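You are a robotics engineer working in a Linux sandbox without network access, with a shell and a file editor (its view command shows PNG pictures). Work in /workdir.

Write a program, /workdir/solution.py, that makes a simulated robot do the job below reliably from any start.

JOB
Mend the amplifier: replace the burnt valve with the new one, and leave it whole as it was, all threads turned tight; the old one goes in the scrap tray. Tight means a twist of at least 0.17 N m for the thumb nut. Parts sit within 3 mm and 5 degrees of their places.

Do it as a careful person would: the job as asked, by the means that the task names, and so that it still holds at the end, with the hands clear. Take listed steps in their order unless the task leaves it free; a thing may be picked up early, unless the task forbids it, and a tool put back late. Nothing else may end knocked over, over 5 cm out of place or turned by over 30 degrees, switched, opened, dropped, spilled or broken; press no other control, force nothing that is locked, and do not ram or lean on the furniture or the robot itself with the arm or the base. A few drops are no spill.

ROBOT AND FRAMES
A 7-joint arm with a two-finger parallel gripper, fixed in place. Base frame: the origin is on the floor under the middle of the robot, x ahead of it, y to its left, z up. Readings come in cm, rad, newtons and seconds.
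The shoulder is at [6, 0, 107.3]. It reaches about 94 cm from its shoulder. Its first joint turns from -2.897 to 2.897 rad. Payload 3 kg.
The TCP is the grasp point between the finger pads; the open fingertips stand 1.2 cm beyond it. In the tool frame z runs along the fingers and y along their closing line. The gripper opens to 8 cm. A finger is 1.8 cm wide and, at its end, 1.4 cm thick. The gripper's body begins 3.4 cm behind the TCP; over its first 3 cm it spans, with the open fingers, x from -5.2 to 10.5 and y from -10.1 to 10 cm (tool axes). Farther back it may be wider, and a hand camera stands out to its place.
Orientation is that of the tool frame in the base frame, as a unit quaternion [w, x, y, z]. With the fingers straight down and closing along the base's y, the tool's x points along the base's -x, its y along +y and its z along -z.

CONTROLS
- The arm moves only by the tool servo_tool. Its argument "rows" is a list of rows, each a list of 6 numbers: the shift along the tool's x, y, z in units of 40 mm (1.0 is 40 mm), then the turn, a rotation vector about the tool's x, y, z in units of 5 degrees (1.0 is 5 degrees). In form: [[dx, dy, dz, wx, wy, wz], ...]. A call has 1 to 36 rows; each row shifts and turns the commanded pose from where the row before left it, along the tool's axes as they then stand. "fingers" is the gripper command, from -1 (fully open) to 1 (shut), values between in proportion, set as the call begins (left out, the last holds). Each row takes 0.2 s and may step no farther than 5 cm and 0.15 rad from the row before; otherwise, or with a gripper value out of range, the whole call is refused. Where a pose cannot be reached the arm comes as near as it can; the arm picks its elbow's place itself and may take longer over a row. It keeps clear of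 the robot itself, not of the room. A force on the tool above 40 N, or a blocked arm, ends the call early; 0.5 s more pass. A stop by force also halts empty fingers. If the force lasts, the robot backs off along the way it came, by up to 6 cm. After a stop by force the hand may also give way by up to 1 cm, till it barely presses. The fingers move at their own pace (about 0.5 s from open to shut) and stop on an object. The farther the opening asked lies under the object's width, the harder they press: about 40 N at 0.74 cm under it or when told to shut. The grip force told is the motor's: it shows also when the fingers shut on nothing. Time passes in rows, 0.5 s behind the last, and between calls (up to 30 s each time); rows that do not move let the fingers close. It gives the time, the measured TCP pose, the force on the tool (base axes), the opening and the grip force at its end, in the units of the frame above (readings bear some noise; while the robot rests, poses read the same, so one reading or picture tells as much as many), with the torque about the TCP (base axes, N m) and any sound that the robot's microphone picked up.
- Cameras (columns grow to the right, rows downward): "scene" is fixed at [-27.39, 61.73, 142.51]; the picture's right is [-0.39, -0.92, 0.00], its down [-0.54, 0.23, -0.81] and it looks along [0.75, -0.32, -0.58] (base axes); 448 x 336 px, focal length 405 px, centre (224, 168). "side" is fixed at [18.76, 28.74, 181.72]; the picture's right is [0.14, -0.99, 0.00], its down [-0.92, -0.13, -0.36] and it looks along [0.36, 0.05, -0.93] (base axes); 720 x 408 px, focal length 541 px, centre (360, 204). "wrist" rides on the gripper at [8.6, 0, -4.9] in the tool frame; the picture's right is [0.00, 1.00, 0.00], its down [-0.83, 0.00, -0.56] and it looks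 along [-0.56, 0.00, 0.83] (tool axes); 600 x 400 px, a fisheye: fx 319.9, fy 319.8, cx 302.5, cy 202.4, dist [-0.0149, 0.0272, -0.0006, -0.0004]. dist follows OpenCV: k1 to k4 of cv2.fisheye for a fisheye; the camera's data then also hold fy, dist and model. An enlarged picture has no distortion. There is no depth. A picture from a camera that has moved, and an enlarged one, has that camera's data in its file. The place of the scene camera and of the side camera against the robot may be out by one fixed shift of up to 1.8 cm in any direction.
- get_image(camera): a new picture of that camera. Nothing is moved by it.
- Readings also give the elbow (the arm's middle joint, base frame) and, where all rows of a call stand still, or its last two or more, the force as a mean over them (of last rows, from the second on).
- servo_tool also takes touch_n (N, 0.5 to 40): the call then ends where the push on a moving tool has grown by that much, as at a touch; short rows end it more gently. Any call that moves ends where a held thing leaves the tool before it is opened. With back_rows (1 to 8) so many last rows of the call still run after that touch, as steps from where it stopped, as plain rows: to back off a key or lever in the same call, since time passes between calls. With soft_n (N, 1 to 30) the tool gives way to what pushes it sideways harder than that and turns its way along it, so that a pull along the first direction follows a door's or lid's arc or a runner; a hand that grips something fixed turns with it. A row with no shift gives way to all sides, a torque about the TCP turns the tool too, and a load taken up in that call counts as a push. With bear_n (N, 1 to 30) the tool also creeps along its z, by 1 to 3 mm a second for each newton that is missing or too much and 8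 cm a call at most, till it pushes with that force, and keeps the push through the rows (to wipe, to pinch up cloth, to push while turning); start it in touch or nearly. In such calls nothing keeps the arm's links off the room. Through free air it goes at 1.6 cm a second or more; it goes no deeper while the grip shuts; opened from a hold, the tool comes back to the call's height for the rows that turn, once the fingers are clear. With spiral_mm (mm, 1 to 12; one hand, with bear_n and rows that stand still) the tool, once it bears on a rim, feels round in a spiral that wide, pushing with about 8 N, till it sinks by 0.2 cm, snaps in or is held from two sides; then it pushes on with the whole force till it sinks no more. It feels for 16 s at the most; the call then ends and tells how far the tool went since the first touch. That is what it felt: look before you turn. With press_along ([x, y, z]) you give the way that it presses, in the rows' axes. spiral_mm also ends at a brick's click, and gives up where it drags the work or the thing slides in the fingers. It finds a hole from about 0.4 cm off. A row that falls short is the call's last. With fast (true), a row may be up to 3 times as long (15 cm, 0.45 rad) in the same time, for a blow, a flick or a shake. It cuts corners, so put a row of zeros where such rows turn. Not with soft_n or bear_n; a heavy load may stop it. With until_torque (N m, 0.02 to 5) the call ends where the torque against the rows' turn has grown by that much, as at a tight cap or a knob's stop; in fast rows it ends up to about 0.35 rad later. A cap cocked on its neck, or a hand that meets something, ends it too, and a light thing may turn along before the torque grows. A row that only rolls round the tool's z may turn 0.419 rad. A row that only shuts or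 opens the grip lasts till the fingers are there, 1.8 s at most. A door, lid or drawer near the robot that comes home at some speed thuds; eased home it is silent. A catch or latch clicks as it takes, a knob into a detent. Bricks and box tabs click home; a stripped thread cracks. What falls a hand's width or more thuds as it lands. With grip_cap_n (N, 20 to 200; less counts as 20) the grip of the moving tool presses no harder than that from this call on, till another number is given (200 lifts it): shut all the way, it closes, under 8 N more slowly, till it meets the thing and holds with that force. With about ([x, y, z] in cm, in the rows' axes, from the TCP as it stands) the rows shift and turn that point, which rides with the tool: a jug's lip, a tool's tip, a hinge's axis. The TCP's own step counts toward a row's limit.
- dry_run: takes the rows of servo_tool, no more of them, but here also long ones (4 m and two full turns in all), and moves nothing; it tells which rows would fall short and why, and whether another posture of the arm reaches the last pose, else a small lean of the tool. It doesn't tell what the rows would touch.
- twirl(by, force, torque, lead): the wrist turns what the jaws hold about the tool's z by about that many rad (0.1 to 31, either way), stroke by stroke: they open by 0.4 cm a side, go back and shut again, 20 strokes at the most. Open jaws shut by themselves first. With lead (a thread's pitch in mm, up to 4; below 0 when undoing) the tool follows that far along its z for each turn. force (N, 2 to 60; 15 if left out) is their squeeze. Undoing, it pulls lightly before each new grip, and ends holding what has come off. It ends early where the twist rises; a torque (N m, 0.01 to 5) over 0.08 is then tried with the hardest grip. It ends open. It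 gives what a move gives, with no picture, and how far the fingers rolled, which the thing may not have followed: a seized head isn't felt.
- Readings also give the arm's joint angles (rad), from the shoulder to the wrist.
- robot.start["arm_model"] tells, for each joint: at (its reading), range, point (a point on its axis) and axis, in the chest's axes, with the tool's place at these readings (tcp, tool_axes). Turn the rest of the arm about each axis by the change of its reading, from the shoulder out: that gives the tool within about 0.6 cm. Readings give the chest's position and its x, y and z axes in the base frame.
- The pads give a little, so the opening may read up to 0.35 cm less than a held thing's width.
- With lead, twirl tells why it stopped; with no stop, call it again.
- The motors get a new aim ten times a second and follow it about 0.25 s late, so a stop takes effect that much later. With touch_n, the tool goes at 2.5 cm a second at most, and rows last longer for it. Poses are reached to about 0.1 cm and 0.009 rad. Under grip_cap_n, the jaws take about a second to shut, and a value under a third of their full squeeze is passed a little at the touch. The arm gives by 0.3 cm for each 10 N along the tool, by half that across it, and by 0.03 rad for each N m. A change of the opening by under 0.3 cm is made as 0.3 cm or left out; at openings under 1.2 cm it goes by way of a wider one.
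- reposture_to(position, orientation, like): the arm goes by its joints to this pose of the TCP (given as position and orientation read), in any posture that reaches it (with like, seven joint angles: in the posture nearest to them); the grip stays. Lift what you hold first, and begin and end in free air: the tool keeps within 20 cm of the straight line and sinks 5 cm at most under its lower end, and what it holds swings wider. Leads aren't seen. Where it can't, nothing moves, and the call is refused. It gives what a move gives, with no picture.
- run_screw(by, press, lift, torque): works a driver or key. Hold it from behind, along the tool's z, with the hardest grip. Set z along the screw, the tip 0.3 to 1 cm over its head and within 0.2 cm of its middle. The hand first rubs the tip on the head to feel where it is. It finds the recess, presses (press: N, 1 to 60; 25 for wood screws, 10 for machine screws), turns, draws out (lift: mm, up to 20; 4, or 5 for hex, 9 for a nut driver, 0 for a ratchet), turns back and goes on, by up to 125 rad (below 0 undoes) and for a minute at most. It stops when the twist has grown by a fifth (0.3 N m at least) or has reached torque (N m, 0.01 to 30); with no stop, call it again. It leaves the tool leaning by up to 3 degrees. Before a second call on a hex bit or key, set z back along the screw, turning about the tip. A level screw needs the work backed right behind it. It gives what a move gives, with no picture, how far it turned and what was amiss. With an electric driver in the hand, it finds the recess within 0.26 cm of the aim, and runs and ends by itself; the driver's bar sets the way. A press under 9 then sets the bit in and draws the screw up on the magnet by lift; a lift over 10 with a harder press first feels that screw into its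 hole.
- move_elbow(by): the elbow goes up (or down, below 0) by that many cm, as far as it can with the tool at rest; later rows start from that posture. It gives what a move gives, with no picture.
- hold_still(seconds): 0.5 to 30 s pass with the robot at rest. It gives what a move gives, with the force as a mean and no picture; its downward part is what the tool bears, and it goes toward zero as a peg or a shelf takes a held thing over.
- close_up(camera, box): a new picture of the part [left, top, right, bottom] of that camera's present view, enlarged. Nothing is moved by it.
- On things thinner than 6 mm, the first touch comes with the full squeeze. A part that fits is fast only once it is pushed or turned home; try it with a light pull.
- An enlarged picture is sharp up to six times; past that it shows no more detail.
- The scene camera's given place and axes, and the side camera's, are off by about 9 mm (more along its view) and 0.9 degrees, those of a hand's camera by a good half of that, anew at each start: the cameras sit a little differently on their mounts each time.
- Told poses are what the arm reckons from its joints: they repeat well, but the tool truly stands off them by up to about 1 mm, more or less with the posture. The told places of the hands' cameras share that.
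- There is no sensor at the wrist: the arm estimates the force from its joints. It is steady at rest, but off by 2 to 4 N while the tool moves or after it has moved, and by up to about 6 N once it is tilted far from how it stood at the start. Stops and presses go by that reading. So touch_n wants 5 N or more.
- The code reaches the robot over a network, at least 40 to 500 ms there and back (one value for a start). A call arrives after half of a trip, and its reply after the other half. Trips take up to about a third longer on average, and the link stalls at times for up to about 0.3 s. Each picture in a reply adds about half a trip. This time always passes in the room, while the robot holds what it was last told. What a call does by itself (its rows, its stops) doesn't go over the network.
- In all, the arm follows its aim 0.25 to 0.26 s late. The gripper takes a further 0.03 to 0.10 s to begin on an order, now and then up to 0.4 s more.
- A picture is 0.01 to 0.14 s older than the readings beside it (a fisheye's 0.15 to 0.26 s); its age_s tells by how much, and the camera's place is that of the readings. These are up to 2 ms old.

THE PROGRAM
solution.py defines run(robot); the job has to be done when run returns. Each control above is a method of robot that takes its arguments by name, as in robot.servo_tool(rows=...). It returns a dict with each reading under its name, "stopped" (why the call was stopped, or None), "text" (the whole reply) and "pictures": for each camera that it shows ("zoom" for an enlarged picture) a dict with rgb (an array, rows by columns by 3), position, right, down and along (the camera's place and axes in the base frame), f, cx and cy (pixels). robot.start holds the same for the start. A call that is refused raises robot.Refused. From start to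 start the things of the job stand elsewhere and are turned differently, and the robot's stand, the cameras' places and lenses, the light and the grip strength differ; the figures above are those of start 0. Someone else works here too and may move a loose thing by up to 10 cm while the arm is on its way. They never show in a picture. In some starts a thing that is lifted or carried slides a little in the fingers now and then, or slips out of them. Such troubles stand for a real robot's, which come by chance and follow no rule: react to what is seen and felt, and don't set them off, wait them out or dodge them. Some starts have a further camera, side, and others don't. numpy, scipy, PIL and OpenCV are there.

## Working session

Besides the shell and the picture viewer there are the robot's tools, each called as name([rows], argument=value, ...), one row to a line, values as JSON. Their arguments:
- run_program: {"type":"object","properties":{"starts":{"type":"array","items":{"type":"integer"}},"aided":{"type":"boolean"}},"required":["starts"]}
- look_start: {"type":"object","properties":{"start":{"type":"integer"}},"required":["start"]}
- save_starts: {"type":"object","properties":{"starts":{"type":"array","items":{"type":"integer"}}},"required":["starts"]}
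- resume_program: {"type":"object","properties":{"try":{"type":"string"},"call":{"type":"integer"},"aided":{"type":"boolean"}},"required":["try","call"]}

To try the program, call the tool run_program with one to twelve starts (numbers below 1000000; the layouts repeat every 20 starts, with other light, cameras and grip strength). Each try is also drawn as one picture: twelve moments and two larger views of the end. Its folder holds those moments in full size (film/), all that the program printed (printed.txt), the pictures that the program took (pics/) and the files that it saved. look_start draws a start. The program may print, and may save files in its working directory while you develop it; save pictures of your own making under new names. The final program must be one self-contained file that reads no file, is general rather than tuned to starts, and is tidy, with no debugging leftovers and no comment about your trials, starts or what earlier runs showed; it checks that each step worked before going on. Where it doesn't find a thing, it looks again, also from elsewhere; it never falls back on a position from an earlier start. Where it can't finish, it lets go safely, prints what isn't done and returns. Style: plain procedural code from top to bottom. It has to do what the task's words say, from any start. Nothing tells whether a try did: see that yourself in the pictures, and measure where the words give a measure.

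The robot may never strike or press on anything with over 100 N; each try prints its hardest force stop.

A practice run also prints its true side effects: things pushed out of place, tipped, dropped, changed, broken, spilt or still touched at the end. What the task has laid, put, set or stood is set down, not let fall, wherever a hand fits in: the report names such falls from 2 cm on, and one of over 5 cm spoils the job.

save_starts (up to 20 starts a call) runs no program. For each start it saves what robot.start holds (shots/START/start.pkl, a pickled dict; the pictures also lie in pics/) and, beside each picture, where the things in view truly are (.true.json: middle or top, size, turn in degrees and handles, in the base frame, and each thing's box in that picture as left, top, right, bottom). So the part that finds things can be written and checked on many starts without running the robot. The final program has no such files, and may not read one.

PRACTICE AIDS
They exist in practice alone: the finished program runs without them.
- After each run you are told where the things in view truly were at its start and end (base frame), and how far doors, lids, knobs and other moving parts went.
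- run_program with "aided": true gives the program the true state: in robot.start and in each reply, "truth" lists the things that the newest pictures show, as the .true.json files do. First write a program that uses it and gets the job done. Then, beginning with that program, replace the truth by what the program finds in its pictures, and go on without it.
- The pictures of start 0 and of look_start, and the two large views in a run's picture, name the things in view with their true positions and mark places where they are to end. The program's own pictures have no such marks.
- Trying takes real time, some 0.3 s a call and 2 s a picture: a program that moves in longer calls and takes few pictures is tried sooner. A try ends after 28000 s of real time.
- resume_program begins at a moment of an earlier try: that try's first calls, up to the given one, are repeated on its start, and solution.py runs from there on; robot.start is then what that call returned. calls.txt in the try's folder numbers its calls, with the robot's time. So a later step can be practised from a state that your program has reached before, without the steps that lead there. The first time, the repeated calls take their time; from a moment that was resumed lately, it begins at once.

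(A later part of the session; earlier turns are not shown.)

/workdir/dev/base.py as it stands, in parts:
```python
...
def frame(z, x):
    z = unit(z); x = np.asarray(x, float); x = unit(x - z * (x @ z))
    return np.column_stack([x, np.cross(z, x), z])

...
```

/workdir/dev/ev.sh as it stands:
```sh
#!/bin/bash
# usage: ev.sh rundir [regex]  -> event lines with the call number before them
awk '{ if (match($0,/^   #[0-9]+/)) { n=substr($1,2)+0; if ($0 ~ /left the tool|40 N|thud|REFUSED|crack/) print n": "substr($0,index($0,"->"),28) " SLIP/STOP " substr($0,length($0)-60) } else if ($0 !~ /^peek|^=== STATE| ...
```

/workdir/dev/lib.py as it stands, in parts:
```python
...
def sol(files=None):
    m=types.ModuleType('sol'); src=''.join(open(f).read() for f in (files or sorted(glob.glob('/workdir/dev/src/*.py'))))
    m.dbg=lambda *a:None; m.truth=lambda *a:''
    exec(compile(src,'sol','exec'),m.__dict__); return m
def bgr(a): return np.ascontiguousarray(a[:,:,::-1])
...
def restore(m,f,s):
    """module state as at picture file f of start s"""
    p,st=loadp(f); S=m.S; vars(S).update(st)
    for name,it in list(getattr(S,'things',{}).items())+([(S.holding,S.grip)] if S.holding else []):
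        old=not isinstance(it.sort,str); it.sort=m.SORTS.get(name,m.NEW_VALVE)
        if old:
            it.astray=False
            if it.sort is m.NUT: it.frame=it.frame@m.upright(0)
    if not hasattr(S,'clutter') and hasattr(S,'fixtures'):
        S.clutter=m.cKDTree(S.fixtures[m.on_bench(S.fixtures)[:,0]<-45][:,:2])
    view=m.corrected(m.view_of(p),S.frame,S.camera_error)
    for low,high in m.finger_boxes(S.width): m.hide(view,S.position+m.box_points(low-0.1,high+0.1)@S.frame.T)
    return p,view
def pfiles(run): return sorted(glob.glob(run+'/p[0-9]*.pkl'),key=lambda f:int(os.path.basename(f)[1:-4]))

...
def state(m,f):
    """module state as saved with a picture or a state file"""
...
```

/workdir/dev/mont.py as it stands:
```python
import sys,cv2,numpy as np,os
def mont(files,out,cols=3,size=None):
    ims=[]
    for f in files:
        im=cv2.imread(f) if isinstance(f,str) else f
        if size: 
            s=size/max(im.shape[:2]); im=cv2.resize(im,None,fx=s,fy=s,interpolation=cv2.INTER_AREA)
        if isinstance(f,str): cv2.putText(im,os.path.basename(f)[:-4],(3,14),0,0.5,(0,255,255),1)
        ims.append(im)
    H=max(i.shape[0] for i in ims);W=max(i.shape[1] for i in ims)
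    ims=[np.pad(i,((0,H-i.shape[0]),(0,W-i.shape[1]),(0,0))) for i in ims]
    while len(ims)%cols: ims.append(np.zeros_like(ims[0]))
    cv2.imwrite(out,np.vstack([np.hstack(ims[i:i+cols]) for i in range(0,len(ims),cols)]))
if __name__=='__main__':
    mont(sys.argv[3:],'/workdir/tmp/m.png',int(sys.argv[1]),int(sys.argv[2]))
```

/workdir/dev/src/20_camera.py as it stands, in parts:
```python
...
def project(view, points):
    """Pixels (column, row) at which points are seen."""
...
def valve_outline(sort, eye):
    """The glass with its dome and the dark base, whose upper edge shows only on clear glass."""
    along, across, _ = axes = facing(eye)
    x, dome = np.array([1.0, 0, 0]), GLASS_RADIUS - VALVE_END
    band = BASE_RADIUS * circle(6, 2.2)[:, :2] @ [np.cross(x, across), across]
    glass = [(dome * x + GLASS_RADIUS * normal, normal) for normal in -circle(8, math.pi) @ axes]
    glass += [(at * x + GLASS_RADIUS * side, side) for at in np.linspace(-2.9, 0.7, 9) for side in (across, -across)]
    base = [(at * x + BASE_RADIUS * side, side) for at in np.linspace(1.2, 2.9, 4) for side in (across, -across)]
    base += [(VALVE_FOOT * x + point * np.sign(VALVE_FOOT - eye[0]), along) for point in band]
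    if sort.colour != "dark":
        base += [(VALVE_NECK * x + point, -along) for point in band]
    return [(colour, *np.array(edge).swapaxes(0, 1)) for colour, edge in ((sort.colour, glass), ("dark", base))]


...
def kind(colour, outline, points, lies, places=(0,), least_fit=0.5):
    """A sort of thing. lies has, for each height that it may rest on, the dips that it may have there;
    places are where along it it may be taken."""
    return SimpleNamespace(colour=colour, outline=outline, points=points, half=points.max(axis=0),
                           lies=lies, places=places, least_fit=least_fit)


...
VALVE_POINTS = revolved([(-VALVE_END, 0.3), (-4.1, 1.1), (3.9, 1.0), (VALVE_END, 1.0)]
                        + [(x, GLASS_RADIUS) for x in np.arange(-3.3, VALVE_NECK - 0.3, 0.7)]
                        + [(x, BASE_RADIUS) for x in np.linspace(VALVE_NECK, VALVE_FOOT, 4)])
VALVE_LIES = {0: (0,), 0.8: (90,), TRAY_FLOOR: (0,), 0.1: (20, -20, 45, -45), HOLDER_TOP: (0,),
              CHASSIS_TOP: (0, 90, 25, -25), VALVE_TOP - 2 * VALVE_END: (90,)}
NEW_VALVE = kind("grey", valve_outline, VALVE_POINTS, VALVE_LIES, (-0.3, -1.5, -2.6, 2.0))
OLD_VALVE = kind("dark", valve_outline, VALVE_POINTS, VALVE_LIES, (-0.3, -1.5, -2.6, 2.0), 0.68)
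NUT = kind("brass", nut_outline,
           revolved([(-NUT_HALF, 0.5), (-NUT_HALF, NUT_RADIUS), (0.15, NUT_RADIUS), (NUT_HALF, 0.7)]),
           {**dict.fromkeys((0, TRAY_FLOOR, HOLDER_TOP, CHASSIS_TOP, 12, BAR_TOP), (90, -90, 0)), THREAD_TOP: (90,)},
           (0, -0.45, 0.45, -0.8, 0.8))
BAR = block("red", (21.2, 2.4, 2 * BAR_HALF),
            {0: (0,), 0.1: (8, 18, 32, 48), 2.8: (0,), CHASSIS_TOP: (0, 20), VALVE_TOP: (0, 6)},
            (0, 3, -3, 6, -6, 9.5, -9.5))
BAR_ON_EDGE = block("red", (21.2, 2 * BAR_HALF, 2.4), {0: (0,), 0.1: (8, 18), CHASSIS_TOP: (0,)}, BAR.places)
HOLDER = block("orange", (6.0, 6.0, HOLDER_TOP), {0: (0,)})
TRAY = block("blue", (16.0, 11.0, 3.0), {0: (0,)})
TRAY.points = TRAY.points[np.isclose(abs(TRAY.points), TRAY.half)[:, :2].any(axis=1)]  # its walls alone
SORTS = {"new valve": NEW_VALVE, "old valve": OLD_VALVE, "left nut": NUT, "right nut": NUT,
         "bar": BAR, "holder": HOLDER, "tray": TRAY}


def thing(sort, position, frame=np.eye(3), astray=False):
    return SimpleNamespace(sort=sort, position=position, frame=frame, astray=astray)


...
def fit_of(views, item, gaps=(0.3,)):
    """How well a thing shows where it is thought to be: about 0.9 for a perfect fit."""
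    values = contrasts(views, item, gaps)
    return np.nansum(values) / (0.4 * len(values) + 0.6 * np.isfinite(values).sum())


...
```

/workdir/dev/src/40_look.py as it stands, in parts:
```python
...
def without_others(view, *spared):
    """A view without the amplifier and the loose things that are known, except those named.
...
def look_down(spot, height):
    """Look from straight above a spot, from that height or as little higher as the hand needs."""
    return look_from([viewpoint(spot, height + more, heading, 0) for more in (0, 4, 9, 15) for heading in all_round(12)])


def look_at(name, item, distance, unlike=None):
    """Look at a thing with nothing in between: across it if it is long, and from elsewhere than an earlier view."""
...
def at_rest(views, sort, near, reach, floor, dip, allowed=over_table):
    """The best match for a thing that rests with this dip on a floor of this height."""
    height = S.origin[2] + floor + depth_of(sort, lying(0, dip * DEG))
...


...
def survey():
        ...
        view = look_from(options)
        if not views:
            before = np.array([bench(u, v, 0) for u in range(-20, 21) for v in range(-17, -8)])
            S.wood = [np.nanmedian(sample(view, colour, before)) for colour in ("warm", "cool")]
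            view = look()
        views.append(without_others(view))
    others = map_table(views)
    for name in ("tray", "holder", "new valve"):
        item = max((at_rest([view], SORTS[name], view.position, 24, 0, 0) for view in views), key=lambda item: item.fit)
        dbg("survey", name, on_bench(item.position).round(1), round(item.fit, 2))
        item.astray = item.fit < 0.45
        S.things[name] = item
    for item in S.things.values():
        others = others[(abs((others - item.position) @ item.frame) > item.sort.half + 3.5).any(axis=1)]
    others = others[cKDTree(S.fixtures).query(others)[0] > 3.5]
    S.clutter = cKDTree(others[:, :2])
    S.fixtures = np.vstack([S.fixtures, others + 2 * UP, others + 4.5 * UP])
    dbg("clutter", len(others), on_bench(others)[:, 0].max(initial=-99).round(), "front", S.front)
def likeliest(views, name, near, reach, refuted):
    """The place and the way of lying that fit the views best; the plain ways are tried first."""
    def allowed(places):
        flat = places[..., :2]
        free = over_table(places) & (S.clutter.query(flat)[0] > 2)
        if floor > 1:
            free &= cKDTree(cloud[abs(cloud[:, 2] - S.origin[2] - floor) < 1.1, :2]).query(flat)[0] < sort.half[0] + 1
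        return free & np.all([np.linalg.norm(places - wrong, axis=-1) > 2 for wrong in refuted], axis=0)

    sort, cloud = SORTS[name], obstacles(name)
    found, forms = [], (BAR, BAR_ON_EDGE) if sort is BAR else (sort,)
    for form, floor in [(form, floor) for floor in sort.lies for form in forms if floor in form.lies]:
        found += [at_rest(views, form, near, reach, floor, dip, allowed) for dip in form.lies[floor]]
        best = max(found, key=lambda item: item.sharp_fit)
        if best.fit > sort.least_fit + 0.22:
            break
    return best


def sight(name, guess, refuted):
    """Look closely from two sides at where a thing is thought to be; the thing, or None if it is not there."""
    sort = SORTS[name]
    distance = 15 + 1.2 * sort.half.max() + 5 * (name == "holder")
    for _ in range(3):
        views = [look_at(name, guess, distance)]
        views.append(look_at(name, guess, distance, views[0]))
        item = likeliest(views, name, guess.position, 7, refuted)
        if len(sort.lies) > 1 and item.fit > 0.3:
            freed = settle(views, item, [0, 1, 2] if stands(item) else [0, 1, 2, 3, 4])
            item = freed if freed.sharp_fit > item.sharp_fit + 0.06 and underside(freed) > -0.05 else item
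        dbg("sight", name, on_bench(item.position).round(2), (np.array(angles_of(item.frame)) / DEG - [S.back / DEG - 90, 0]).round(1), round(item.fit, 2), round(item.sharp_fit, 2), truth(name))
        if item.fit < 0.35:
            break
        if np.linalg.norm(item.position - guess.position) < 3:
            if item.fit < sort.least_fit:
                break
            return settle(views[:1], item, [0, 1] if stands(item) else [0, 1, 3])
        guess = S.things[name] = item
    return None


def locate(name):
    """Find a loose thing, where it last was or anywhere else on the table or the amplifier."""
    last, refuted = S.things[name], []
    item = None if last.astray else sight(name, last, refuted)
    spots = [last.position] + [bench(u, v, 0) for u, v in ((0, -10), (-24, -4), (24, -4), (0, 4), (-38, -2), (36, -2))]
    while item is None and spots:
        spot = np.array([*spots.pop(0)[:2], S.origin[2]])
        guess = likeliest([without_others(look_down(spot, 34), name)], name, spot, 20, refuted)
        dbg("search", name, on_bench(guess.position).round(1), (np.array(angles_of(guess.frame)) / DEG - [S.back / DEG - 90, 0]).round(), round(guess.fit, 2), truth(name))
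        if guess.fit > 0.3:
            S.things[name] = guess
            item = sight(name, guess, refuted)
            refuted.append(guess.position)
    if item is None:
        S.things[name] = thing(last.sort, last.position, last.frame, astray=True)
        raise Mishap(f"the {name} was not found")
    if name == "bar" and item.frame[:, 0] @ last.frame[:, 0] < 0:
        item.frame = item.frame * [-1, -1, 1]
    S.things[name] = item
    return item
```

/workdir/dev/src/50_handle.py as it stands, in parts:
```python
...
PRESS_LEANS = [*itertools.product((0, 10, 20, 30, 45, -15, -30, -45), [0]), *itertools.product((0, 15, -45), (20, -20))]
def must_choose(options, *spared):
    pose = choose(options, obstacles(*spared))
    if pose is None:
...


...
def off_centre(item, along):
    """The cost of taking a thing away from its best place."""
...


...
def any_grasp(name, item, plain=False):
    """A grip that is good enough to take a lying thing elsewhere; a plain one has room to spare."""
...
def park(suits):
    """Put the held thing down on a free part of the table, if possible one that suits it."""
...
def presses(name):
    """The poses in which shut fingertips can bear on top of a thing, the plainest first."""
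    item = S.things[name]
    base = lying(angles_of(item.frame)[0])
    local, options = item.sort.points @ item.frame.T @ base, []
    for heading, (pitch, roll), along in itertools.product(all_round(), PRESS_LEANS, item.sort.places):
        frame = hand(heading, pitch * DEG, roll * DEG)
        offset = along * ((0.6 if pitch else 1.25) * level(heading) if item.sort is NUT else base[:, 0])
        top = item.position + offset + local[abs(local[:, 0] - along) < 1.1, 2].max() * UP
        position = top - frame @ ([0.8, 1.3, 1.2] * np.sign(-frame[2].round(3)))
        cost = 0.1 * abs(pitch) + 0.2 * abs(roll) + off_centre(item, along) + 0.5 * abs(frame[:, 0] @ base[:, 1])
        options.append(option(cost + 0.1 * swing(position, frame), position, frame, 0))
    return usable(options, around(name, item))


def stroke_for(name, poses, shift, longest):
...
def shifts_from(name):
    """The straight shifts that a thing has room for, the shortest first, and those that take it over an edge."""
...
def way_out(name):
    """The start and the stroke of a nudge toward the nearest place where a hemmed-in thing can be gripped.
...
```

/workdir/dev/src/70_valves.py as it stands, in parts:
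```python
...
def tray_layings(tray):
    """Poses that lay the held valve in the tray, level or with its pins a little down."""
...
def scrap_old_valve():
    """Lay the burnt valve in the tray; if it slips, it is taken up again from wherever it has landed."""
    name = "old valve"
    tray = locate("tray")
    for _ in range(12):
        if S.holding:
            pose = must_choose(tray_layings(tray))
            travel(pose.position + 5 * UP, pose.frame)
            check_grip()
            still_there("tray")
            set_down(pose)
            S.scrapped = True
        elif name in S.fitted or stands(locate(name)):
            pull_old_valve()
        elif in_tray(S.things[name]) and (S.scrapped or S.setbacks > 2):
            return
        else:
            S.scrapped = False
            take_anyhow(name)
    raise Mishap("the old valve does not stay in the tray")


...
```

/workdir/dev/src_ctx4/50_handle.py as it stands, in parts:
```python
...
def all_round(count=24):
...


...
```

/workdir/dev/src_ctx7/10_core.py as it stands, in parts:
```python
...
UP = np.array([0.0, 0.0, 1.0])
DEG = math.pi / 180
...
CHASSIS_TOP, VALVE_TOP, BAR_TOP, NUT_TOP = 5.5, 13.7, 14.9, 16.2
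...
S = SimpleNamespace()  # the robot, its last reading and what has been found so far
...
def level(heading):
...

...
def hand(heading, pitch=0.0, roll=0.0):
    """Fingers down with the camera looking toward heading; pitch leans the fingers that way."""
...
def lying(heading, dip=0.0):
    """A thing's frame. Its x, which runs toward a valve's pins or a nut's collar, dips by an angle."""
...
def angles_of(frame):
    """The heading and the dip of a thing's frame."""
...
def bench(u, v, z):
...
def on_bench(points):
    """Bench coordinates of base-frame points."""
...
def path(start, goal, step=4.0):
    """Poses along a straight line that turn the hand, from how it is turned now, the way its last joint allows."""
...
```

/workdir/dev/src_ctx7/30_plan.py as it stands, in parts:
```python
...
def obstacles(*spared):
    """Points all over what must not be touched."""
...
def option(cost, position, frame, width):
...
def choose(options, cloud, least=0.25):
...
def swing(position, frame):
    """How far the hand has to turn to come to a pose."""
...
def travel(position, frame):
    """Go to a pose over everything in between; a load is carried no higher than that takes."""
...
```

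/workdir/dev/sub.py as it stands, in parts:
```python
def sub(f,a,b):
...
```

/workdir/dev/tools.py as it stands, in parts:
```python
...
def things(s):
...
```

```bash
cd /workdir; echo 104; W=130 dev/ev.sh runs/041_start104 | sed -n '/take_nut_off (1/,$p' | head -8; grep -B3 -A2 "left the tool" runs/041_start104/log.txt | cut -c1-120 | tail -7; echo 71; W=130 dev/ev.sh runs/041_start71 | sed -n '/step plug/,$p' | head -22; echo 108;  W=130 dev/ev.sh runs/041_start108 | sed -n '/SABOTAGE/,$p' | head -8; for s in 109 116 119; do echo $s; W=130 dev/ev.sh runs/041_start$s | sed -n '/SABOTAGE old/,$p' | head -16; done
```

```text
104
200: === step take_nut_off (1,)
210: park right nut [ 38. -12. 1.5] 0 0
212: -> [9.05, -6.3, 13.67] F[1.1 SLIP/STOP manded pose is now the measured one thud [follow<travel<park]
212: !!! mishap the right nut slipped out of the fingers
213: -> [9.07, -6.3, 13.68] F[1.0 SLIP/STOP .38, -0.7, 0.69, -3.48] thud, thud, thud [fingers<get_clear]
214: === step take_nut_off (1,)
218: search right nut [-16.2 -3.1 6.7] [184. -0.] 0.26 T[ 53.3 -77.5 -72.9] -45 t90
223: search right nut [-19.9 -6.2 3.4] [201. -0.] 0.27 T[ 53.3 -77.5 -72.9] -45 t90
   #210 695s servo_ {'rows': 2} -> [9.07, 0.03, 19.44] F[0.2, 1.1, -0.4] Mz0.01 w2.39 g39 q[-0.52, 0.34, 0.97, 2.19, -0.
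park right nut [ 38.  -12.    1.5] 0 0
   #211 697s move_e {'by': 30} -> [9.08, 0.03, 19.42] F[0.2, 1.1, -0.4] Mz0.00 w2.39 g39 q[-0.52, 0.34, 0.97, 2.19, -0.4
   #212 699s servo_ {'rows': 22} -> [9.05, -6.3, 13.67] F[1.1, 0.6, -0.3] Mz0.08 w0.00 g32 q[-0.82, 0.46, 1.16, 2.39, -0
!!! mishap the right nut slipped out of the fingers
   #213 700s servo_ {'rows': 1, 'fingers': -0.12} -> [9.07, -6.3, 13.68] F[1.0, 0.8, -0.4] Mz0.06 w4.52 g0 q[-0.82, 0.46
71
299: === step plug_new_valve ()
305: sight new valve [-26.08 6. 5.35] [45. 90.] 0.66 0.6 T[-26.1 6. 5.3] -108 t0
309: still there new valve 1.0 0.57
316: !!! SABOTAGE new valve [-13.4 -0.1 24.5]
317: -> [-13.36, -0.07, 24.51] F[ SLIP/STOP .28, -0.02, 0.84, -1.58] thud [follow<travel<plug_new_valve]
318: !!! mishap the new valve slipped out of the fingers
320: === step plug_new_valve ()
324: search new valve [-13.9 -21.3 2.6] [169. -20.] 0.44 T[-10.6 1.8 7.1] -63 t93
332: sight new valve [ -8.31 -21.2 3.76] [ 16. -45.] 0.23 0.22 T[-10.6 1.8 7.1] -63 t93
335: search new valve [-12.5 2.8 7.1] [-95. -0.] 0.49 T[-10.6 1.8 7.1] -63 t93
342: sight new valve [-8.79 5.21 7.07] [-74.8 -0. ] 0.36 0.33 T[-10.6 1.8 7.1] -63 t93
350: sight new valve [-10.43 1.52 7.07] [194.8 -0. ] 0.41 0.37 T[-10.6 1.8 7.1] -63 t93
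358: sight new valve [-10.71 1.98 7.07] [211. -0.] 0.45 0.42 T[-10.6 1.8 7.1] -63 t93
362: search new valve [-21.1 -21.6 2.6] [172. -20.] 0.49 T[-10.6 1.8 7.1] -63 t93
370: sight new valve [-17.4 -20.34 4.01] [-42.9 45. ] 0.21 0.2 T[-10.6 1.8 7.1] -63 t93
373: search new valve [14.7 -2.9 8.3] [ 4. 25.] 0.51 T[-10.6 1.8 7.1] -63 t93
379: sight new valve [21.76 -4.99 1.97] [92.3 -0. ] 0.31 0.28 T[-10.6 1.8 7.1] -63 t93
382: search new valve [-8.5 5.2 7.1] [-78. -0.] 0.46 T[-10.6 1.8 7.1] -63 t93
388: sight new valve [-10.51 1.66 7.07] [202.6 -0. ] 0.39 0.38 T[-10.6 1.8 7.1] -63 t93
394: sight new valve [-10.7 1.97 7.07] [211. -0.] 0.46 0.43 T[-10.6 1.8 7.1] -63 t93
397: search new valve [-29.8 -21.5 2.6] [174. -20.] 0.5 T[-10.6 1.8 7.1] -63 t93
405: sight new valve [-24.55 -21.19 2.57] [ 8.2 -20. ] 0.23 0.22 T[-10.6 1.8 7.1] -63 t93
108
163: !!! SABOTAGE left nut [-11.2 -7.6 13.9]
165: !!! mishap the left nut slipped out of the fingers
167: === step take_nut_off (-1,)
171: search left nut [-9.6 -6.2 6.7] [194. -0.] 0.77 T[-9.2 -6.1 0.5] -121 t180
179: sight left nut [-9.16 -5.96 0.65] [ 45. -90.] 0.7 0.61 T[-9.2 -6.1 0.5] -121 t180
185: sight left nut [-9.11 -5.97 0.65] [ 45. -90.] 0.72 0.64 T[-9.2 -6.1 0.5] -121 t180
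185: !!! mishap the left nut cannot be got at
187: === step take_nut_off (-1,)
109
312: !!! SABOTAGE old valve [15. -5.8 10.3]
314: !!! mishap the old valve slipped out of the fingers
316: === step scrap_old_valve ()
323: sight tray [25.99 -0.93 1.5 ] [89.9 -0. ] 0.78 0.71 T[25.9 -1. 1.5] 0 t0
326: search old valve [16.4 -0.6 7.1] [-86. -0.] 0.91 T[16.8 1.4 1.5] -164 t92
332: sight old valve [16.56 2.25 1.57] [97.6 -0. ] 0.6 0.61 T[16.8 1.4 1.5] -164 t92
338: sight old valve [19.17 -0.28 3.77] [92.9 -0. ] 0.68 0.61 T[16.8 1.4 1.5] -164 t92
344: sight old valve [19.01 0.33 3.77] [-91. -0.] 0.7 0.58 T[16.8 1.4 1.5] -164 t92
344: nudge old valve [-0.1 -1. 0. ] [-0.1 -1. 0. ] [ 0. 0. -1.] True False
347: still there old valve 0.55 0.76
351: !!! mishap the fingertips do not meet the old valve
353: === step scrap_old_valve ()
359: sight tray [25.99 -0.92 1.5 ] [89.8 -0. ] 0.78 0.7 T[25.9 -1. 1.5] 0 t0
362: search old valve [16.9 1.2 8.2] [-84. -25.] 0.92 T[16.8 1.4 1.5] -164 t92
368: sight old valve [17.5 2.26 2.57] [106.1 -20. ] 0.56 0.51 T[16.8 1.4 1.5] -164 t92
375: sight old valve [16.7 1.43 1.83] [-84.7 -6.2] 0.65 0.66 T[16.8 1.4 1.5] -164 t92
116
387: !!! SABOTAGE old valve [14. -6.2 10.3]
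389: !!! mishap the old valve slipped out of the fingers
391: === step scrap_old_valve ()
397: sight tray [26.08 -0.97 1.5 ] [90.1 -0. ] 0.78 0.67 T[26.2 -0.9 1.5] 0 t0
401: search old valve [17.3 0.6 1.6] [-87. -0.] 0.99 T[17.2 0.6 1.5] 3 t92
407: sight old valve [18.71 -0.77 1.57] [-92.4 -0. ] 0.61 0.57 T[17.2 0.6 1.5] 3 t92
410: search old valve [18.2 -1.5 2. ] [-98. -0.] 0.68 T[17.2 0.6 1.5] 3 t92
416: sight old valve [18.83 -1.61 4.01] [-88.4 45. ] 0.71 0.6 T[17.2 0.6 1.5] 3 t92
416: nudge old valve [ 0.4 -0.9 0. ] [ 0.7 -0.9 0. ] [ 0. 0. -1.] False False
419: still there old valve 0.72 0.61
423: !!! mishap the fingertips do not meet the old valve
425: === step scrap_old_valve ()
431: sight tray [26.08 -0.96 1.5 ] [89.9 -0. ] 0.78 0.67 T[26.2 -0.9 1.5] 0 t0
434: search old valve [17.2 0.6 1.6] [-88. -0.] 0.99 T[17.2 0.6 1.5] 3 t92
440: sight old valve [18.96 -1.56 1.97] [-93. -0.] 0.65 0.55 T[17.2 0.6 1.5] 3 t92
443: search old valve [17.3 -1.9 3.8] [-99. -0.] 0.59 T[17.2 0.6 1.5] 3 t92
119
280: !!! SABOTAGE old valve [12.1 -6.8 19.3]
282: !!! mishap the old valve slipped out of the fingers
284: === step scrap_old_valve ()
291: sight tray [25.94 -0.96 1.5 ] [270. -0.] 0.77 0.63 T[26. -0.9 1.5] 0 t0
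294: search old valve [ 7.5 -0.9 7.1] [286. -0.] 0.87 T[ 7.4 -1. 7.1] 25 t93
300: sight old valve [ 7.41 -0.98 7.07] [287.6 -0. ] 0.97 0.95 T[ 7.4 -1. 7.1] 25 t93
304: still there old valve 0.4 0.69
307: !!! mishap the hand has no room
308: === step scrap_old_valve ()
315: sight tray [26.01 -0.97 1.5 ] [270.5 -0. ] 0.77 0.61 T[26. -0.9 1.5] 0 t0
315: !!! mishap the hand has no room
316: === step scrap_old_valve ()
324: sight tray [26. -0.97 1.5 ] [270.7 -0. ] 0.76 0.61 T[26. -0.9 1.5] 0 t0
324: !!! mishap the hand has no room
325: === step scrap_old_valve ()
331: sight tray [26.03 -0.93 1.5 ] [269.8 -0. ] 0.8 0.63 T[26. -0.9 1.5] 0 t0
```

```bash
cd /workdir && cat tmp/slips.py | head -30; python3 tmp/slips.py 'runs/0[34][0-9]_*' | tail -70 | cut -c1-150
```

```text
import glob,re,numpy as np,sys
tot=0
for run in sorted(glob.glob(sys.argv[1])):
    g=None; sab=False; lifts=0; out=[]
    for line in open(run+'/log.txt'):
        mm=re.match(r'   #(\d+) (\d+)s (.*?) -> \[([^]]*)\]',line)
        if 'SABOTAGE' in line: sab=True
        if mm:
            p=np.array([float(x) for x in mm.group(4).split(',')]); t=int(mm.group(2))
            if '[fingers<grip' in line and not re.search('feel_studs|tighten',line): g=(p,t); way=0; last=p; sab=False; calls=0
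            elif g is not None: way+=np.linalg.norm(p-last); last=p; calls+=1
            who=line[line.rindex('[')+1:-2]; row=re.search(r"'rows': (\d+).*stopped in row (\d+)",line)
        mm=re.match(r'!!! mishap the (.*) slipped',line)
        if mm and not sab: out.append('%s dt%d d%s %s'%(mm.group(1),t-g[1],(p-g[0]).round().astype(int).tolist(),'<'.join(who.split('<')[1:])))
    if out: print(run[5:].replace('_start','s'),' | '.join(out))
030s1 new valve dt3 d[0, 0, 3] pick_up<stand_new_valve
030s19 new valve dt3 d[0, 0, 4] put_in_holder<stand_new_valve
031s13 new valve dt6 d[-9, -10, 4] park<stand_new_valve
031s17 bar dt8 d[36, -4, 4] park<take_bar_off | bar dt4 d[0, 0, 11] lower_onto<put_bar_on
031s3 left nut dt5 d[17, -3, 12] lower_onto<put_nut_on | left nut dt4 d[0, 0, 9] lower_onto<put_nut_on
033s13 left nut dt1 d[0, 0, 2] rise<take_nut_off
033s2 old valve dt8 d[2, 0, 8] travel<scrap_old_valve | bar dt5 d[-24, 9, 13] travel<lower_onto | bar dt2 d[0, 0, 3] travel<park
034s1 new valve dt2 d[0, 0, 3] rise<pick_up | new valve dt5 d[7, 1, 6] travel<plug_new_valve
034s19 new valve dt1 d[0, 0, 3] rise<pick_up
034s3 right nut dt1 d[0, 0, 2] rise<unscrew
035s11 bar dt6 d[18, 9, 17] travel<lower_onto | bar dt6 d[-11, 1, 4] travel<park
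035s26 left nut dt3 d[9, -4, 4] travel<lower_onto
035s29 bar dt6 d[-9, -2, 11] travel<park
038s11 new valve dt3 d[0, 0, 3] travel<park | bar dt2 d[0, 0, 4] take_bar_off
038s19 bar dt2 d[0, 0, 4] take_bar_off | left nut dt3 d[-12, -5, 3] travel<park | left nut dt4 d[14, -5, 10] travel<lower_onto
038s25 right nut dt6 d[1, -1, 4] travel<park
038s26 left nut dt5 d[-15, 0, 5] travel<park
038s47 new valve dt3 d[0, 0, 3] travel<park
038s58 bar dt6 d[-1, -8, 3] travel<park
039s62 left nut dt1 d[0, 0, 3] rise<pick_up | left nut dt3 d[11, -5, 4] travel<lower_onto | left nut dt4 d[7, -3, 11] travel<lower_onto
039s63 bar dt5 d[0, -8, -1] travel<park
039s68 left nut dt4 d[11, -5, 3] travel<lower_onto | left nut dt5 d[10, -4, 10] travel<lower_onto
040s72 left nut dt2 d[0, 0, 3] rise<pick_up | left nut dt3 d[8, -2, 3] travel<lower_onto
040s79 bar dt3 d[-3, -1, 6] travel<park
040s80 left nut dt2 d[5, -1, 4] travel<lower_onto
040s93 new valve dt3 d[6, -1, 6] travel<plug_new_valve | left nut dt2 d[5, 1, 3] travel<lower_onto
041s104 right nut dt5 d[0, -6, -4] travel<park
041s107 bar dt13 d[3, -9, 1] feel<set_down | old valve dt7 d[2, -8, 3] travel<scrap_old_valve | left nut dt1 d[0, 0, 3] rise<pick_up | left nut dt2 d[
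041s65 right nut dt1 d[0, 0, 3] rise<pick_up
041s93 new valve dt1 d[0, 0, 3] rise<pick_up | new valve dt1 d[0, 0, 3] rise<pick_up | right nut dt2 d[-9, 1, 4] travel<lower_onto
```

```bash
cd /workdir && python3 - <<'E'
import sys,time; sys.path.insert(0,'/workdir/dev')
from lib import *
m=sol(); S=m.S
def crop(run,n,at,name,half=110):
    p,v=state(m,'/workdir/runs/%s/p%03d.pkl'%(run,n)); v=m.without_others(v,name); im=p['rgb'].copy()
    c=m.project(v,m.bench(*at)).astype(int)
    edge=cv2.morphologyEx((v.cover>S.origin[2]+at[2]).astype(np.uint8),cv2.MORPH_GRADIENT,np.ones((2,2)))>0; im[edge]=(0,255,0)
    im=cv2.copyMakeBorder(im,half,half,half,half,cv2.BORDER_CONSTANT)
    return cv2.resize(im[c[1]:c[1]+2*half,c[0]:c[0]+2*half],(300,300))
def nums(run,a,k): return [int(os.path.basename(f)[1:-4]) for f in pfiles('/workdir/runs/'+run) if int(os.path.basename(f)[1:-4])>=a][:k]
rows=[[crop('041_start109',n,(16.8,1.4,1.5),'old valve') for n in nums('041_start109',326,5)],
[crop('041_start116',n,(17.2,0.6,1.5),'old valve') for n in nums('041_start116',401,5)],
[crop('041_start71',n,(-10.6,1.8,7.1),'new valve') for n in nums('041_start71',335,5)]]
cv2.imwrite('/workdir/tmp/m.png',bgr(np.vstack([np.hstack(r) for r in rows])))
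print(nums('041_start109',326,5),nums('041_start116',401,5),nums('041_start71',335,8))
E
```

```text
[326, 329, 332, 335, 338] [401, 404, 407, 410, 413] [335, 338, 342, 346, 350, 354, 358, 362]
```

View /workdir/tmp/m.png

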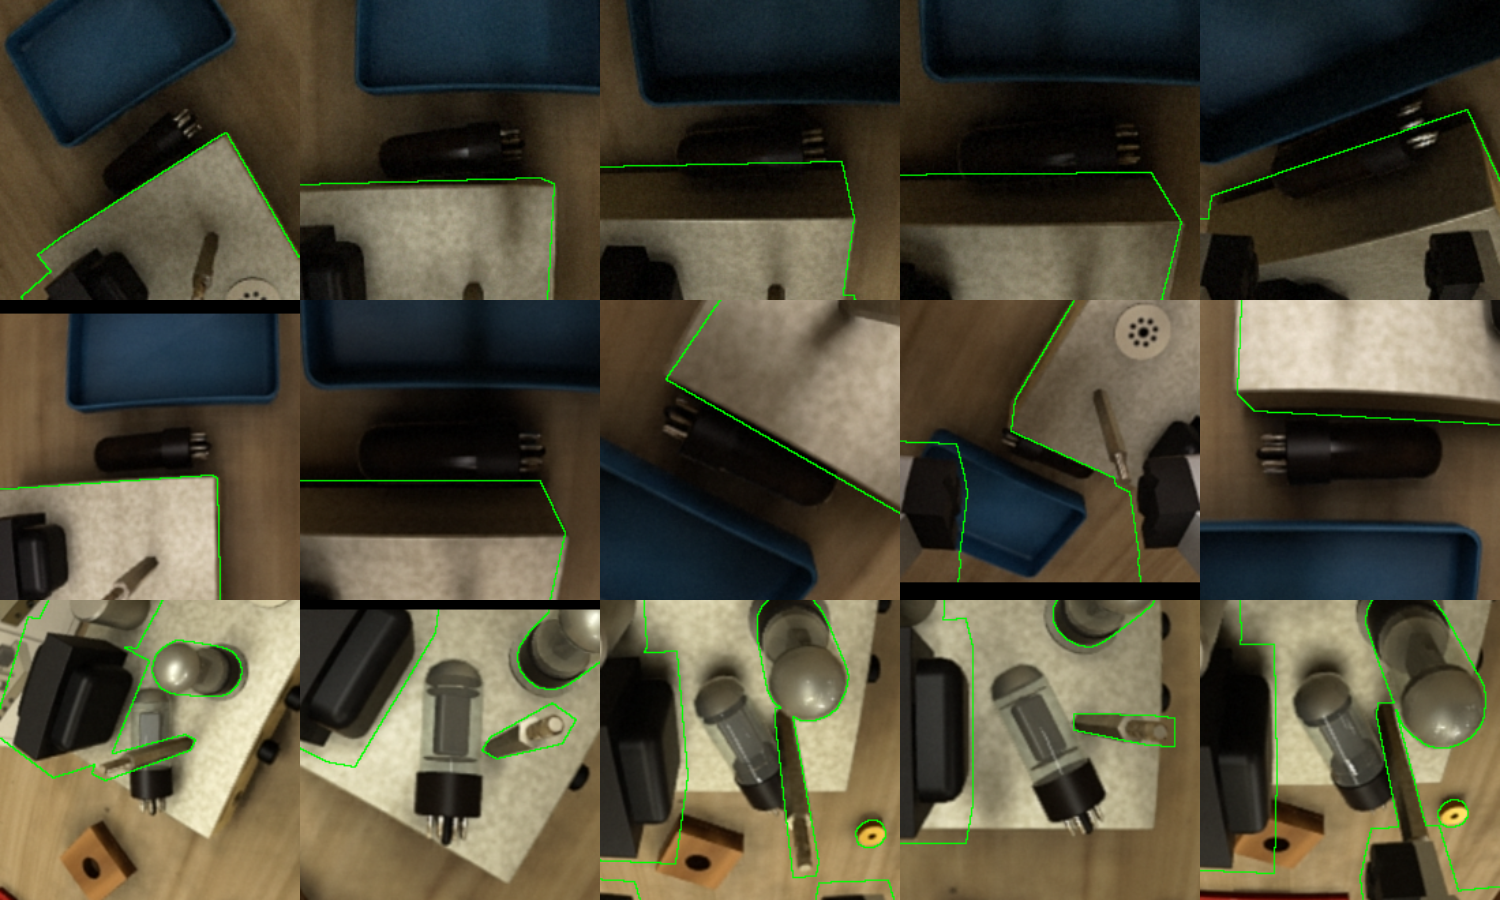

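```bash
cd /workdir && cat > tmp/t_gap.py <<'E'
import sys,time; sys.path.insert(0,'/workdir/dev')
from lib import *
m=sol(); S=m.S
def views(run,ns,name):
    out=[]
    for n in ns:
        p,v=state(m,'/workdir/runs/%s/p%03d.pkl'%(run,n)); out.append(m.without_others(v,name))
    return out
def show(it): return m.on_bench(it.position).round(1).tolist(),(np.array(m.angles_of(it.frame))/m.DEG-[S.back/m.DEG-90,0]).round().tolist(),round(it.fit,2),round(it.sharp_fit,2)
if __name__=='__main__':
  for run,ns,at,hd in (('041_start109',(326,329,332,335,338),(16.8,1.4,1.57),-85),('041_start116',(401,404,407,413,416),(17.2,0.6,1.57),-87)):
    V=views(run,ns,'old valve')
    true=m.thing(m.OLD_VALVE,m.bench(*at),m.lying(S.back+(hd-90)*m.DEG))
    print(run,[round(m.fit_of([v],true),2) for v in V],[round(np.linalg.norm(v.position-true.position)) for v in V])
    for idx in ((1,2),(3,4),(0,1,2),(0,3,4)):
        print(idx,show(m.likeliest([V[i] for i in idx],'old valve',true.position,7,[])))
E
python3 tmp/t_gap.py
```

```text
041_start109 [np.float64(0.67), np.float64(0.72), np.float64(0.45), np.float64(0.5), np.float64(0.53)] [34, 27, 26, 21, 21]
(1, 2) ([16.6, 2.3, 1.6], [98.0, -0.0], np.float64(0.6), np.float64(0.62))
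(3, 4) ([19.2, 1.8, 3.8], [92.0, -0.0], np.float64(0.68), np.float64(0.62))
(0, 1, 2) ([16.9, 1.4, 2.0], [-83.0, -0.0], np.float64(0.69), np.float64(0.64))
(0, 3, 4) ([16.7, 1.6, 1.6], [-82.0, -0.0], np.float64(0.53), np.float64(0.53))
041_start116 [np.float64(0.98), np.float64(0.43), np.float64(0.53), np.float64(0.87), np.float64(0.67)] [33, 21, 21, 21, 23]
(1, 2) ([18.7, -0.8, 1.6], [-92.0, -0.0], np.float64(0.61), np.float64(0.57))
(3, 4) ([17.1, 0.6, 1.6], [-87.0, -0.0], np.float64(0.77), np.float64(0.74))
(0, 1, 2) ([17.0, 0.6, 1.6], [-89.0, -0.0], np.float64(0.72), np.float64(0.68))
(0, 3, 4) ([17.2, 0.6, 1.6], [-87.0, -0.0], np.float64(0.85), np.float64(0.79))
```

```bash
cd /workdir && cat > tmp/t_c.py <<'E'
import sys; sys.path.insert(0,'/workdir/tmp')
from t_gap import *
V=views('041_start71',(335,338,342,346,350,354,358,324,362,373),'new valve')
for v in V: v.colours['shade']=v.colours['dark']
F=m.kind('shade',m.valve_outline,m.VALVE_POINTS,m.VALVE_LIES)
for sort in (m.NEW_VALVE,F):
    true=m.thing(sort,m.bench(-10.6,1.8,7.1),m.lying(S.back+(207-90)*m.DEG))
    print([round(float(m.fit_of([v],true)),2) for v in V])
    for idx in ((0,),(1,2),(3,4),(5,6),(0,1,2),(7,),(8,),(9,)):
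        print(idx,show(m.at_rest([V[i] for i in idx],sort,true.position,7 if len(idx)>1 else 20,5.5,0)))
# the nut by the knobs
state(m,'/workdir/runs/041_start108/p185.pkl'); S.things['left nut']=m.thing(m.NUT,m.bench(-9.11,-5.97,0.65),m.lying(0,-90*m.DEG))
print({k:m.on_bench(i.position).round(1).tolist() for k,i in S.things.items()},m.on_bench(S.shoulder))
P=list(m.itertools.islice(m.presses('left nut'),60)); print(len(P),[(m.on_bench(p.position).round(1).tolist(),(p.frame[:,2]@S.axes).round(2).tolist()) for p in P[:5]])
sh,fa=m.shifts_from('left nut'); print(len(sh),len(fa))
E
python3 tmp/t_c.py | sed 's/np.float64//g'
```

```text
[0.44, 0.41, 0.29, 0.45, 0.31, 0.42, 0.46, 0.4, 0.0, -0.04]
(0,) ([-12.5, 2.8, 7.1], [-96.0, -0.0], (0.48), (0.44))
(1, 2) ([-11.2, -0.7, 7.1], [143.0, -0.0], (0.33), (0.29))
(3, 4) ([-10.4, 1.6, 7.1], [196.0, -0.0], (0.4), (0.37))
(5, 6) ([-10.6, 1.7, 7.1], [204.0, -0.0], (0.46), (0.44))
(0, 1, 2) ([-10.7, 1.9, 7.1], [210.0, -0.0], (0.38), (0.37))
(7,) ([-16.1, -18.8, 7.1], [183.0, -0.0], (0.44), (0.38))
(8,) ([-14.0, -3.5, 7.1], [-91.0, -0.0], (0.4), (0.37))
(9,) ([-0.2, 15.6, 7.1], [-9.0, -0.0], (0.35), (0.27))
[0.64, 0.85, 0.65, 0.76, 0.69, 0.79, 0.69, 0.83, 0.0, 0.28]
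(0,) ([-10.7, 1.7, 7.1], [208.0, -0.0], (0.68), (0.64))
(1, 2) ([-10.6, 1.8, 7.1], [207.0, -0.0], (0.76), (0.74))
(3, 4) ([-10.6, 1.8, 7.1], [208.0, -0.0], (0.72), (0.7))
(5, 6) ([-10.7, 1.8, 7.1], [207.0, -0.0], (0.76), (0.77))
(0, 1, 2) ([-10.6, 1.8, 7.1], [208.0, -0.0], (0.73), (0.7))
(7,) ([-10.7, 1.8, 7.1], [207.0, -0.0], (0.85), (0.82))
(8,) ([-6.0, -19.2, 7.1], [-4.0, -0.0], (0.52), (0.46))
(9,) ([-10.0, 3.3, 7.1], [174.0, -0.0], (0.46), (0.41))
{'bar': [0.0, -0.0, 14.4], 'left nut': [-9.1, -6.0, 0.7], 'left valve': [-3.6, -0.0, 9.2], 'right nut': [9.2, -0.0, 15.5], 'right valve': [3.6, -0.0, 9.2], 'tray': [26.0, -0.5, 1.5], 'holder': [-25.0, -4.0, 1.1], 'new valve': [-25.0, -4.1, 5.3]} [-30.23900157 -56.64650476  33.20988536]
0 []
94 0
```

```bash
cd /workdir && python3 - <<'E'
import sys
sys.path.insert(0,'dev')
from sub import sub
f='20_camera.py'
sub(f,'''    if sort.colour != "dark":
''','''    if sort is not OLD_VALVE:
''')
sub(f,'''OLD_VALVE = kind("dark", valve_outline, VALVE_POINTS, VALVE_LIES, (-0.3, -1.5, -2.6, 2.0), 0.68)
''','''NEW_VALVE_ON_METAL = kind("dark", valve_outline, VALVE_POINTS, {CHASSIS_TOP: VALVE_LIES[CHASSIS_TOP]}, NEW_VALVE.places)
OLD_VALVE = kind("dark", valve_outline, VALVE_POINTS, VALVE_LIES, NEW_VALVE.places, 0.68)
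''')
sub(f,'''SORTS = {"new valve": NEW_VALVE, "old valve": OLD_VALVE, "left nut": NUT, "right nut": NUT,
         "bar": BAR, "holder": HOLDER, "tray": TRAY}
''','''FORMS = {"new valve": [NEW_VALVE, NEW_VALVE_ON_METAL], "old valve": [OLD_VALVE], "bar": [BAR, BAR_ON_EDGE],
         "left nut": [NUT], "right nut": [NUT], "holder": [HOLDER], "tray": [TRAY]}
''')
f='40_look.py'
sub(f,'''        item = max((at_rest([view], SORTS[name], view.position, 24, 0, 0) for view in views), key=lambda item: item.fit)
''','''        matches = [at_rest([view], FORMS[name][0], view.position, 24, 0, 0) for view in views]
        item = max(matches, key=lambda item: item.fit)
''')
sub(f,'''    sort, cloud = SORTS[name], obstacles(name)
    found, forms = [], (BAR, BAR_ON_EDGE) if sort is BAR else (sort,)
    for form, floor in [(form, floor) for floor in sort.lies for form in forms if floor in form.lies]:
''','''    sort, cloud, found = FORMS[name][0], obstacles(name), []
    for form, floor in [(form, floor) for floor in sort.lies for form in FORMS[name] if floor in form.lies]:
''')
sub(f,'''def sight(name, guess, refuted):
    """Look closely from two sides at where a thing is thought to be; the thing, or None if it is not there."""
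    sort = SORTS[name]
    distance = 15 + 1.2 * sort.half.max() + 5 * (name == "holder")
    for _ in range(3):
        views = [look_at(name, guess, distance)]
        views.append(look_at(name, guess, distance, views[0]))
''','''def sight(name, guess, refuted, *earlier):
    """Look closely from two sides at where a thing is thought to be; the thing, or None if it is not there.
    After setbacks the hand stays farther off, where it casts less shadow."""
    sort = FORMS[name][0]
    distance = 15 + 1.2 * sort.half.max() + 5 * (name == "holder") + 3 * (S.setbacks % 4)
    for _ in range(3):
        views = [look_at(name, guess, distance)]
        views += [look_at(name, guess, distance, views[0]), *earlier]
''')
sub(f,'''        guess = likeliest([without_others(look_down(spot, 34), name)], name, spot, 20, refuted)
''','''        view = without_others(look_down(spot, 34), name)
        guess = likeliest([view], name, spot, 20, refuted)
''')
sub(f,'''            item = sight(name, guess, refuted)
''','''            item = sight(name, guess, refuted, view)
''')
f='70_valves.py'
sub(f,'''        if S.holding:
            pose = must_choose(tray_layings(tray))
            travel(pose.position + 5 * UP, pose.frame)
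''','''        pose = choose(tray_layings(tray), obstacles()) if S.holding else None
        if pose is not None:
            travel(pose.position + 5 * UP, pose.frame)
''')
sub(f,'''            S.scrapped = True
        elif name in S.fitted''','''            S.scrapped = True
        elif S.holding:
            park(lambda valve: any_grasp(name, valve, True))
        elif name in S.fitted''')
f='50_handle.py'
sub(f,'''    for heading, (pitch, roll), along in itertools.product(all_round(), PRESS_LEANS, item.sort.places):
        frame = hand(heading, pitch * DEG, roll * DEG)
        offset = along * ((0.6 if pitch else 1.25) * level(heading) if item.sort is NUT else base[:, 0])
        top = item.position + offset + local[abs(local[:, 0] - along) < 1.1, 2].max() * UP
        position = top - frame @ ([0.8, 1.3, 1.2] * np.sign(-frame[2].round(3)))
        cost = 0.1 * abs(pitch) + 0.2 * abs(roll) + off_centre(item, along) + 0.5 * abs(frame[:, 0] @ base[:, 1])
        options.append(option(cost + 0.1 * swing(position, frame), position, frame, 0))
''','''    for heading, (pitch, roll), along in itertools.product(all_round(), PRESS_LEANS, item.sort.places):
        frame = hand(heading, pitch * DEG, roll * DEG)
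        offset = along * ((0.6 if pitch else 1.25) * level(heading) if item.sort is NUT else base[:, 0])
        top = item.position + offset + local[abs(local[:, 0] - along) < 1.1, 2].max() * UP
        position = top - frame @ ([0.8, 1.3, 1.2] * np.sign(-frame[2].round(3)))
        cost = 0.1 * abs(pitch) + 0.2 * abs(roll) + off_centre(item, along) + 0.5 * abs(frame[:, 0] @ base[:, 1])
        cost += 0.1 * swing(position, frame)
        for aside in (0, 1.3, -1.3) if item.sort is NUT and not roll else (0,):
            options.append(option(cost + 2 * abs(aside), position + aside * frame[:, 1], frame, 0))
''')
E
grep -n "SORTS" dev/src/*.py dev/lib.py tmp/mc.py; sed -i 's/m.SORTS.get(name,m.NEW_VALVE)/m.FORMS.get(name,[m.NEW_VALVE])[0]/' dev/lib.py; cat tmp/mc.py; python3 - <<'E'
import sys; sys.path.insert(0,'/workdir/tmp')
from t_gap import *
state(m,'/workdir/runs/041_start108/p185.pkl'); S.things['left nut']=m.thing(m.NUT,m.bench(-9.11,-5.97,0.65),m.lying(0,-90*m.DEG))
m.dbg=print
t=time.time();P=list(m.itertools.islice(m.presses('left nut'),60)); print(len(P),[(m.on_bench(p.position).round(1).tolist(),(p.frame[:,2]@S.axes).round(2).tolist()) for p in P[:5]],time.time()-t)
m.way_out('left nut');print(time.time()-t)
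E
```

```text
dev/lib.py:31:        old=not isinstance(it.sort,str); it.sort=m.SORTS.get(name,m.NEW_VALVE)
tmp/mc.py:13:    scene(run,index); S=m.S; S.fitted.discard(name); sort=m.SORTS[name]
import sys,os; os.environ['OMP_NUM_THREADS']='1'; os.environ['OPENBLAS_NUM_THREADS']='1'; sys.path.insert(0,'/workdir/dev')
from lib import *
import time, multiprocessing as mp
m=sol()
class U(pickle.Unpickler):
    def persistent_load(self,k): return getattr(m,k)
def scene(run,index):
    st=U(open(f'{run}/state_{index:02d}.pkl','rb')).load(); vars(m.S).update(st['S']); m.S.setbacks=0; m.S.holding=None
RUNS=[r for r in sorted(glob.glob('runs/038_start*')+glob.glob('runs/035_start*')) if os.path.exists(r+'/state_13.pkl')]
def case(seed):
    rng=np.random.default_rng(seed); run=RUNS[rng.integers(len(RUNS))]
    name,index=[('left nut',6),('right nut',7),('left nut',13),('bar',8),('bar',12),('new valve',11),('old valve',10),('new valve',4)][seed%8]
    scene(run,index); S=m.S; S.fitted.discard(name); sort=m.SORTS[name]
    if name=='old valve' : pass
    cloud=m.obstacles(name); H=m.on_bench(S.things['holder'].position)
    for _ in range(3000):
        r=rng.random(); side=-1 if name in('left nut','new valve') else 1 if name in ('right nut','old valve') else rng.choice([-1,1])
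        if r<0.45: u,v=side*rng.uniform(-3,15),rng.uniform(-11,-4.5); floor=0
        elif r<0.62: u,v=side*rng.uniform(15,21),rng.uniform(-7,5); floor=0
        elif r<0.8: u,v=H[0]+rng.uniform(-8,8),H[1]+rng.uniform(-8,8); floor=0
        else: u,v=side*rng.uniform(0,14.5),rng.uniform(-4,1.5); floor=5.5
        form=sort; dip=0; heading=S.back+math.pi/2+(rng.normal(0,0.2) if sort is m.BAR else rng.uniform(0,6.3))
        if sort is m.NUT: dip=rng.choice([90,90,-90,0])*m.DEG
        if sort is m.BAR and rng.random()<0.2: form=m.BAR_ON_EDGE
        fr=m.lying(heading,dip); it=m.thing(form,m.bench(u,v,floor+m.depth_of(form,fr)),fr)
        walls=cloud[cloud[:,2]>S.origin[2]+floor+0.05]
        U_,V_,_=m.on_bench(m.points_of(it)).T
        if floor==0 and ((abs(U_)<15)&(V_>-4.2)&(V_<12.5)).any(): continue
        if m.cKDTree(walls).query(m.points_of(it))[0].min()<0.42 or m.from_edge(m.points_of(it)).min()<0.5: continue
        if any(m.room_for(o,m.points_of(it))<0.01 for n,o in S.things.items() if n!=name): continue
        break
    else: return None
    S.things[name]=it
    return run,index,name,(round(u,1),round(v,1),floor,round((heading-S.back)/m.DEG+90)%360,round(dip/m.DEG),'edge' if form is m.BAR_ON_EDGE else '')
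def trial(seed):
    c=case(seed)
    if c is None: return None
    name=c[2]; S=m.S; t=time.process_time(); acts=''
    class Done(Exception): pass
    def pick_up(n,pose):
        nonlocal acts
        if n==name: acts+='G'; raise Done
        acts+='o'; del S.things[n]
    def nudge(n,pose,stroke):
        nonlocal acts
        it=S.things[n]; base=m.lying(m.angles_of(it.frame)[0])
        if it.sort is m.BAR_ON_EDGE and np.linalg.norm(stroke)<1.81 and abs(stroke@base[:,1])>1.79: acts+='T'; S.things[n]=m.thing(m.BAR,it.position+0.1*stroke-0.7*m.UP,it.frame); return
        acts+='n'; s=stroke@base
        if it.sort.outline is m.valve_outline: s[1]/=2
        if it.sort is m.NUT and not m.stands(it): s[1]/=2
        it.position=it.position+base@s
    m.pick_up,m.nudge=pick_up,nudge; m.locate=lambda n:S.things[n]; m.park=lambda *a:None
    fails=0
    for k in range(9):
        try: m.take_anyhow(name)
        except Done: return seed,c,acts,True,time.process_time()-t
        except m.Mishap:
            acts+='x'; fails+=1
            if fails>1: break
            S.things[name].position=S.things[name].position+np.random.default_rng(k).normal(0,0.05,3)*[1,1,0]; S.setbacks=2
    return seed,c,acts,False,time.process_time()-t
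if __name__=='__main__':
    seeds=range(int(sys.argv[1])) if sys.argv[1].isdigit() else [int(x) for x in sys.argv[1].split(',') if x]
    with mp.Pool(os.cpu_count()) as p: R=[r for r in p.map(trial,seeds,1) if r]
    from collections import Counter
    for key in ('nut','bar','valve'):
        r=[x for x in R if x[1][2].endswith(key)]
        if r: print(key,len(r),'fail',sum(not x[3] for x in r),Counter(x[2] for x in r if x[3]).most_common(7),'cpu max %.0f'%max(x[4] for x in r))
    bad=[x for x in R if not x[3]]
    for key in ('nut','bar','valve'):
        print(key,' | '.join('%d:%s %s'%(x[0],' '.join(map(str,x[1][3])),x[2]) for x in sorted(bad,key=lambda x:x[1][3][2]) if x[1][2].endswith(key))[:1800])
    open('tmp/bad.txt','w').write(','.join(str(x[0]) for x in bad)+',')
0 [] 1.401240348815918Traceback (most recent call last):
  File "<stdin>", line 6, in <module>
  File "sol", line 1370, in way_out
sol.Mishap: the left nut cannot be got at
```

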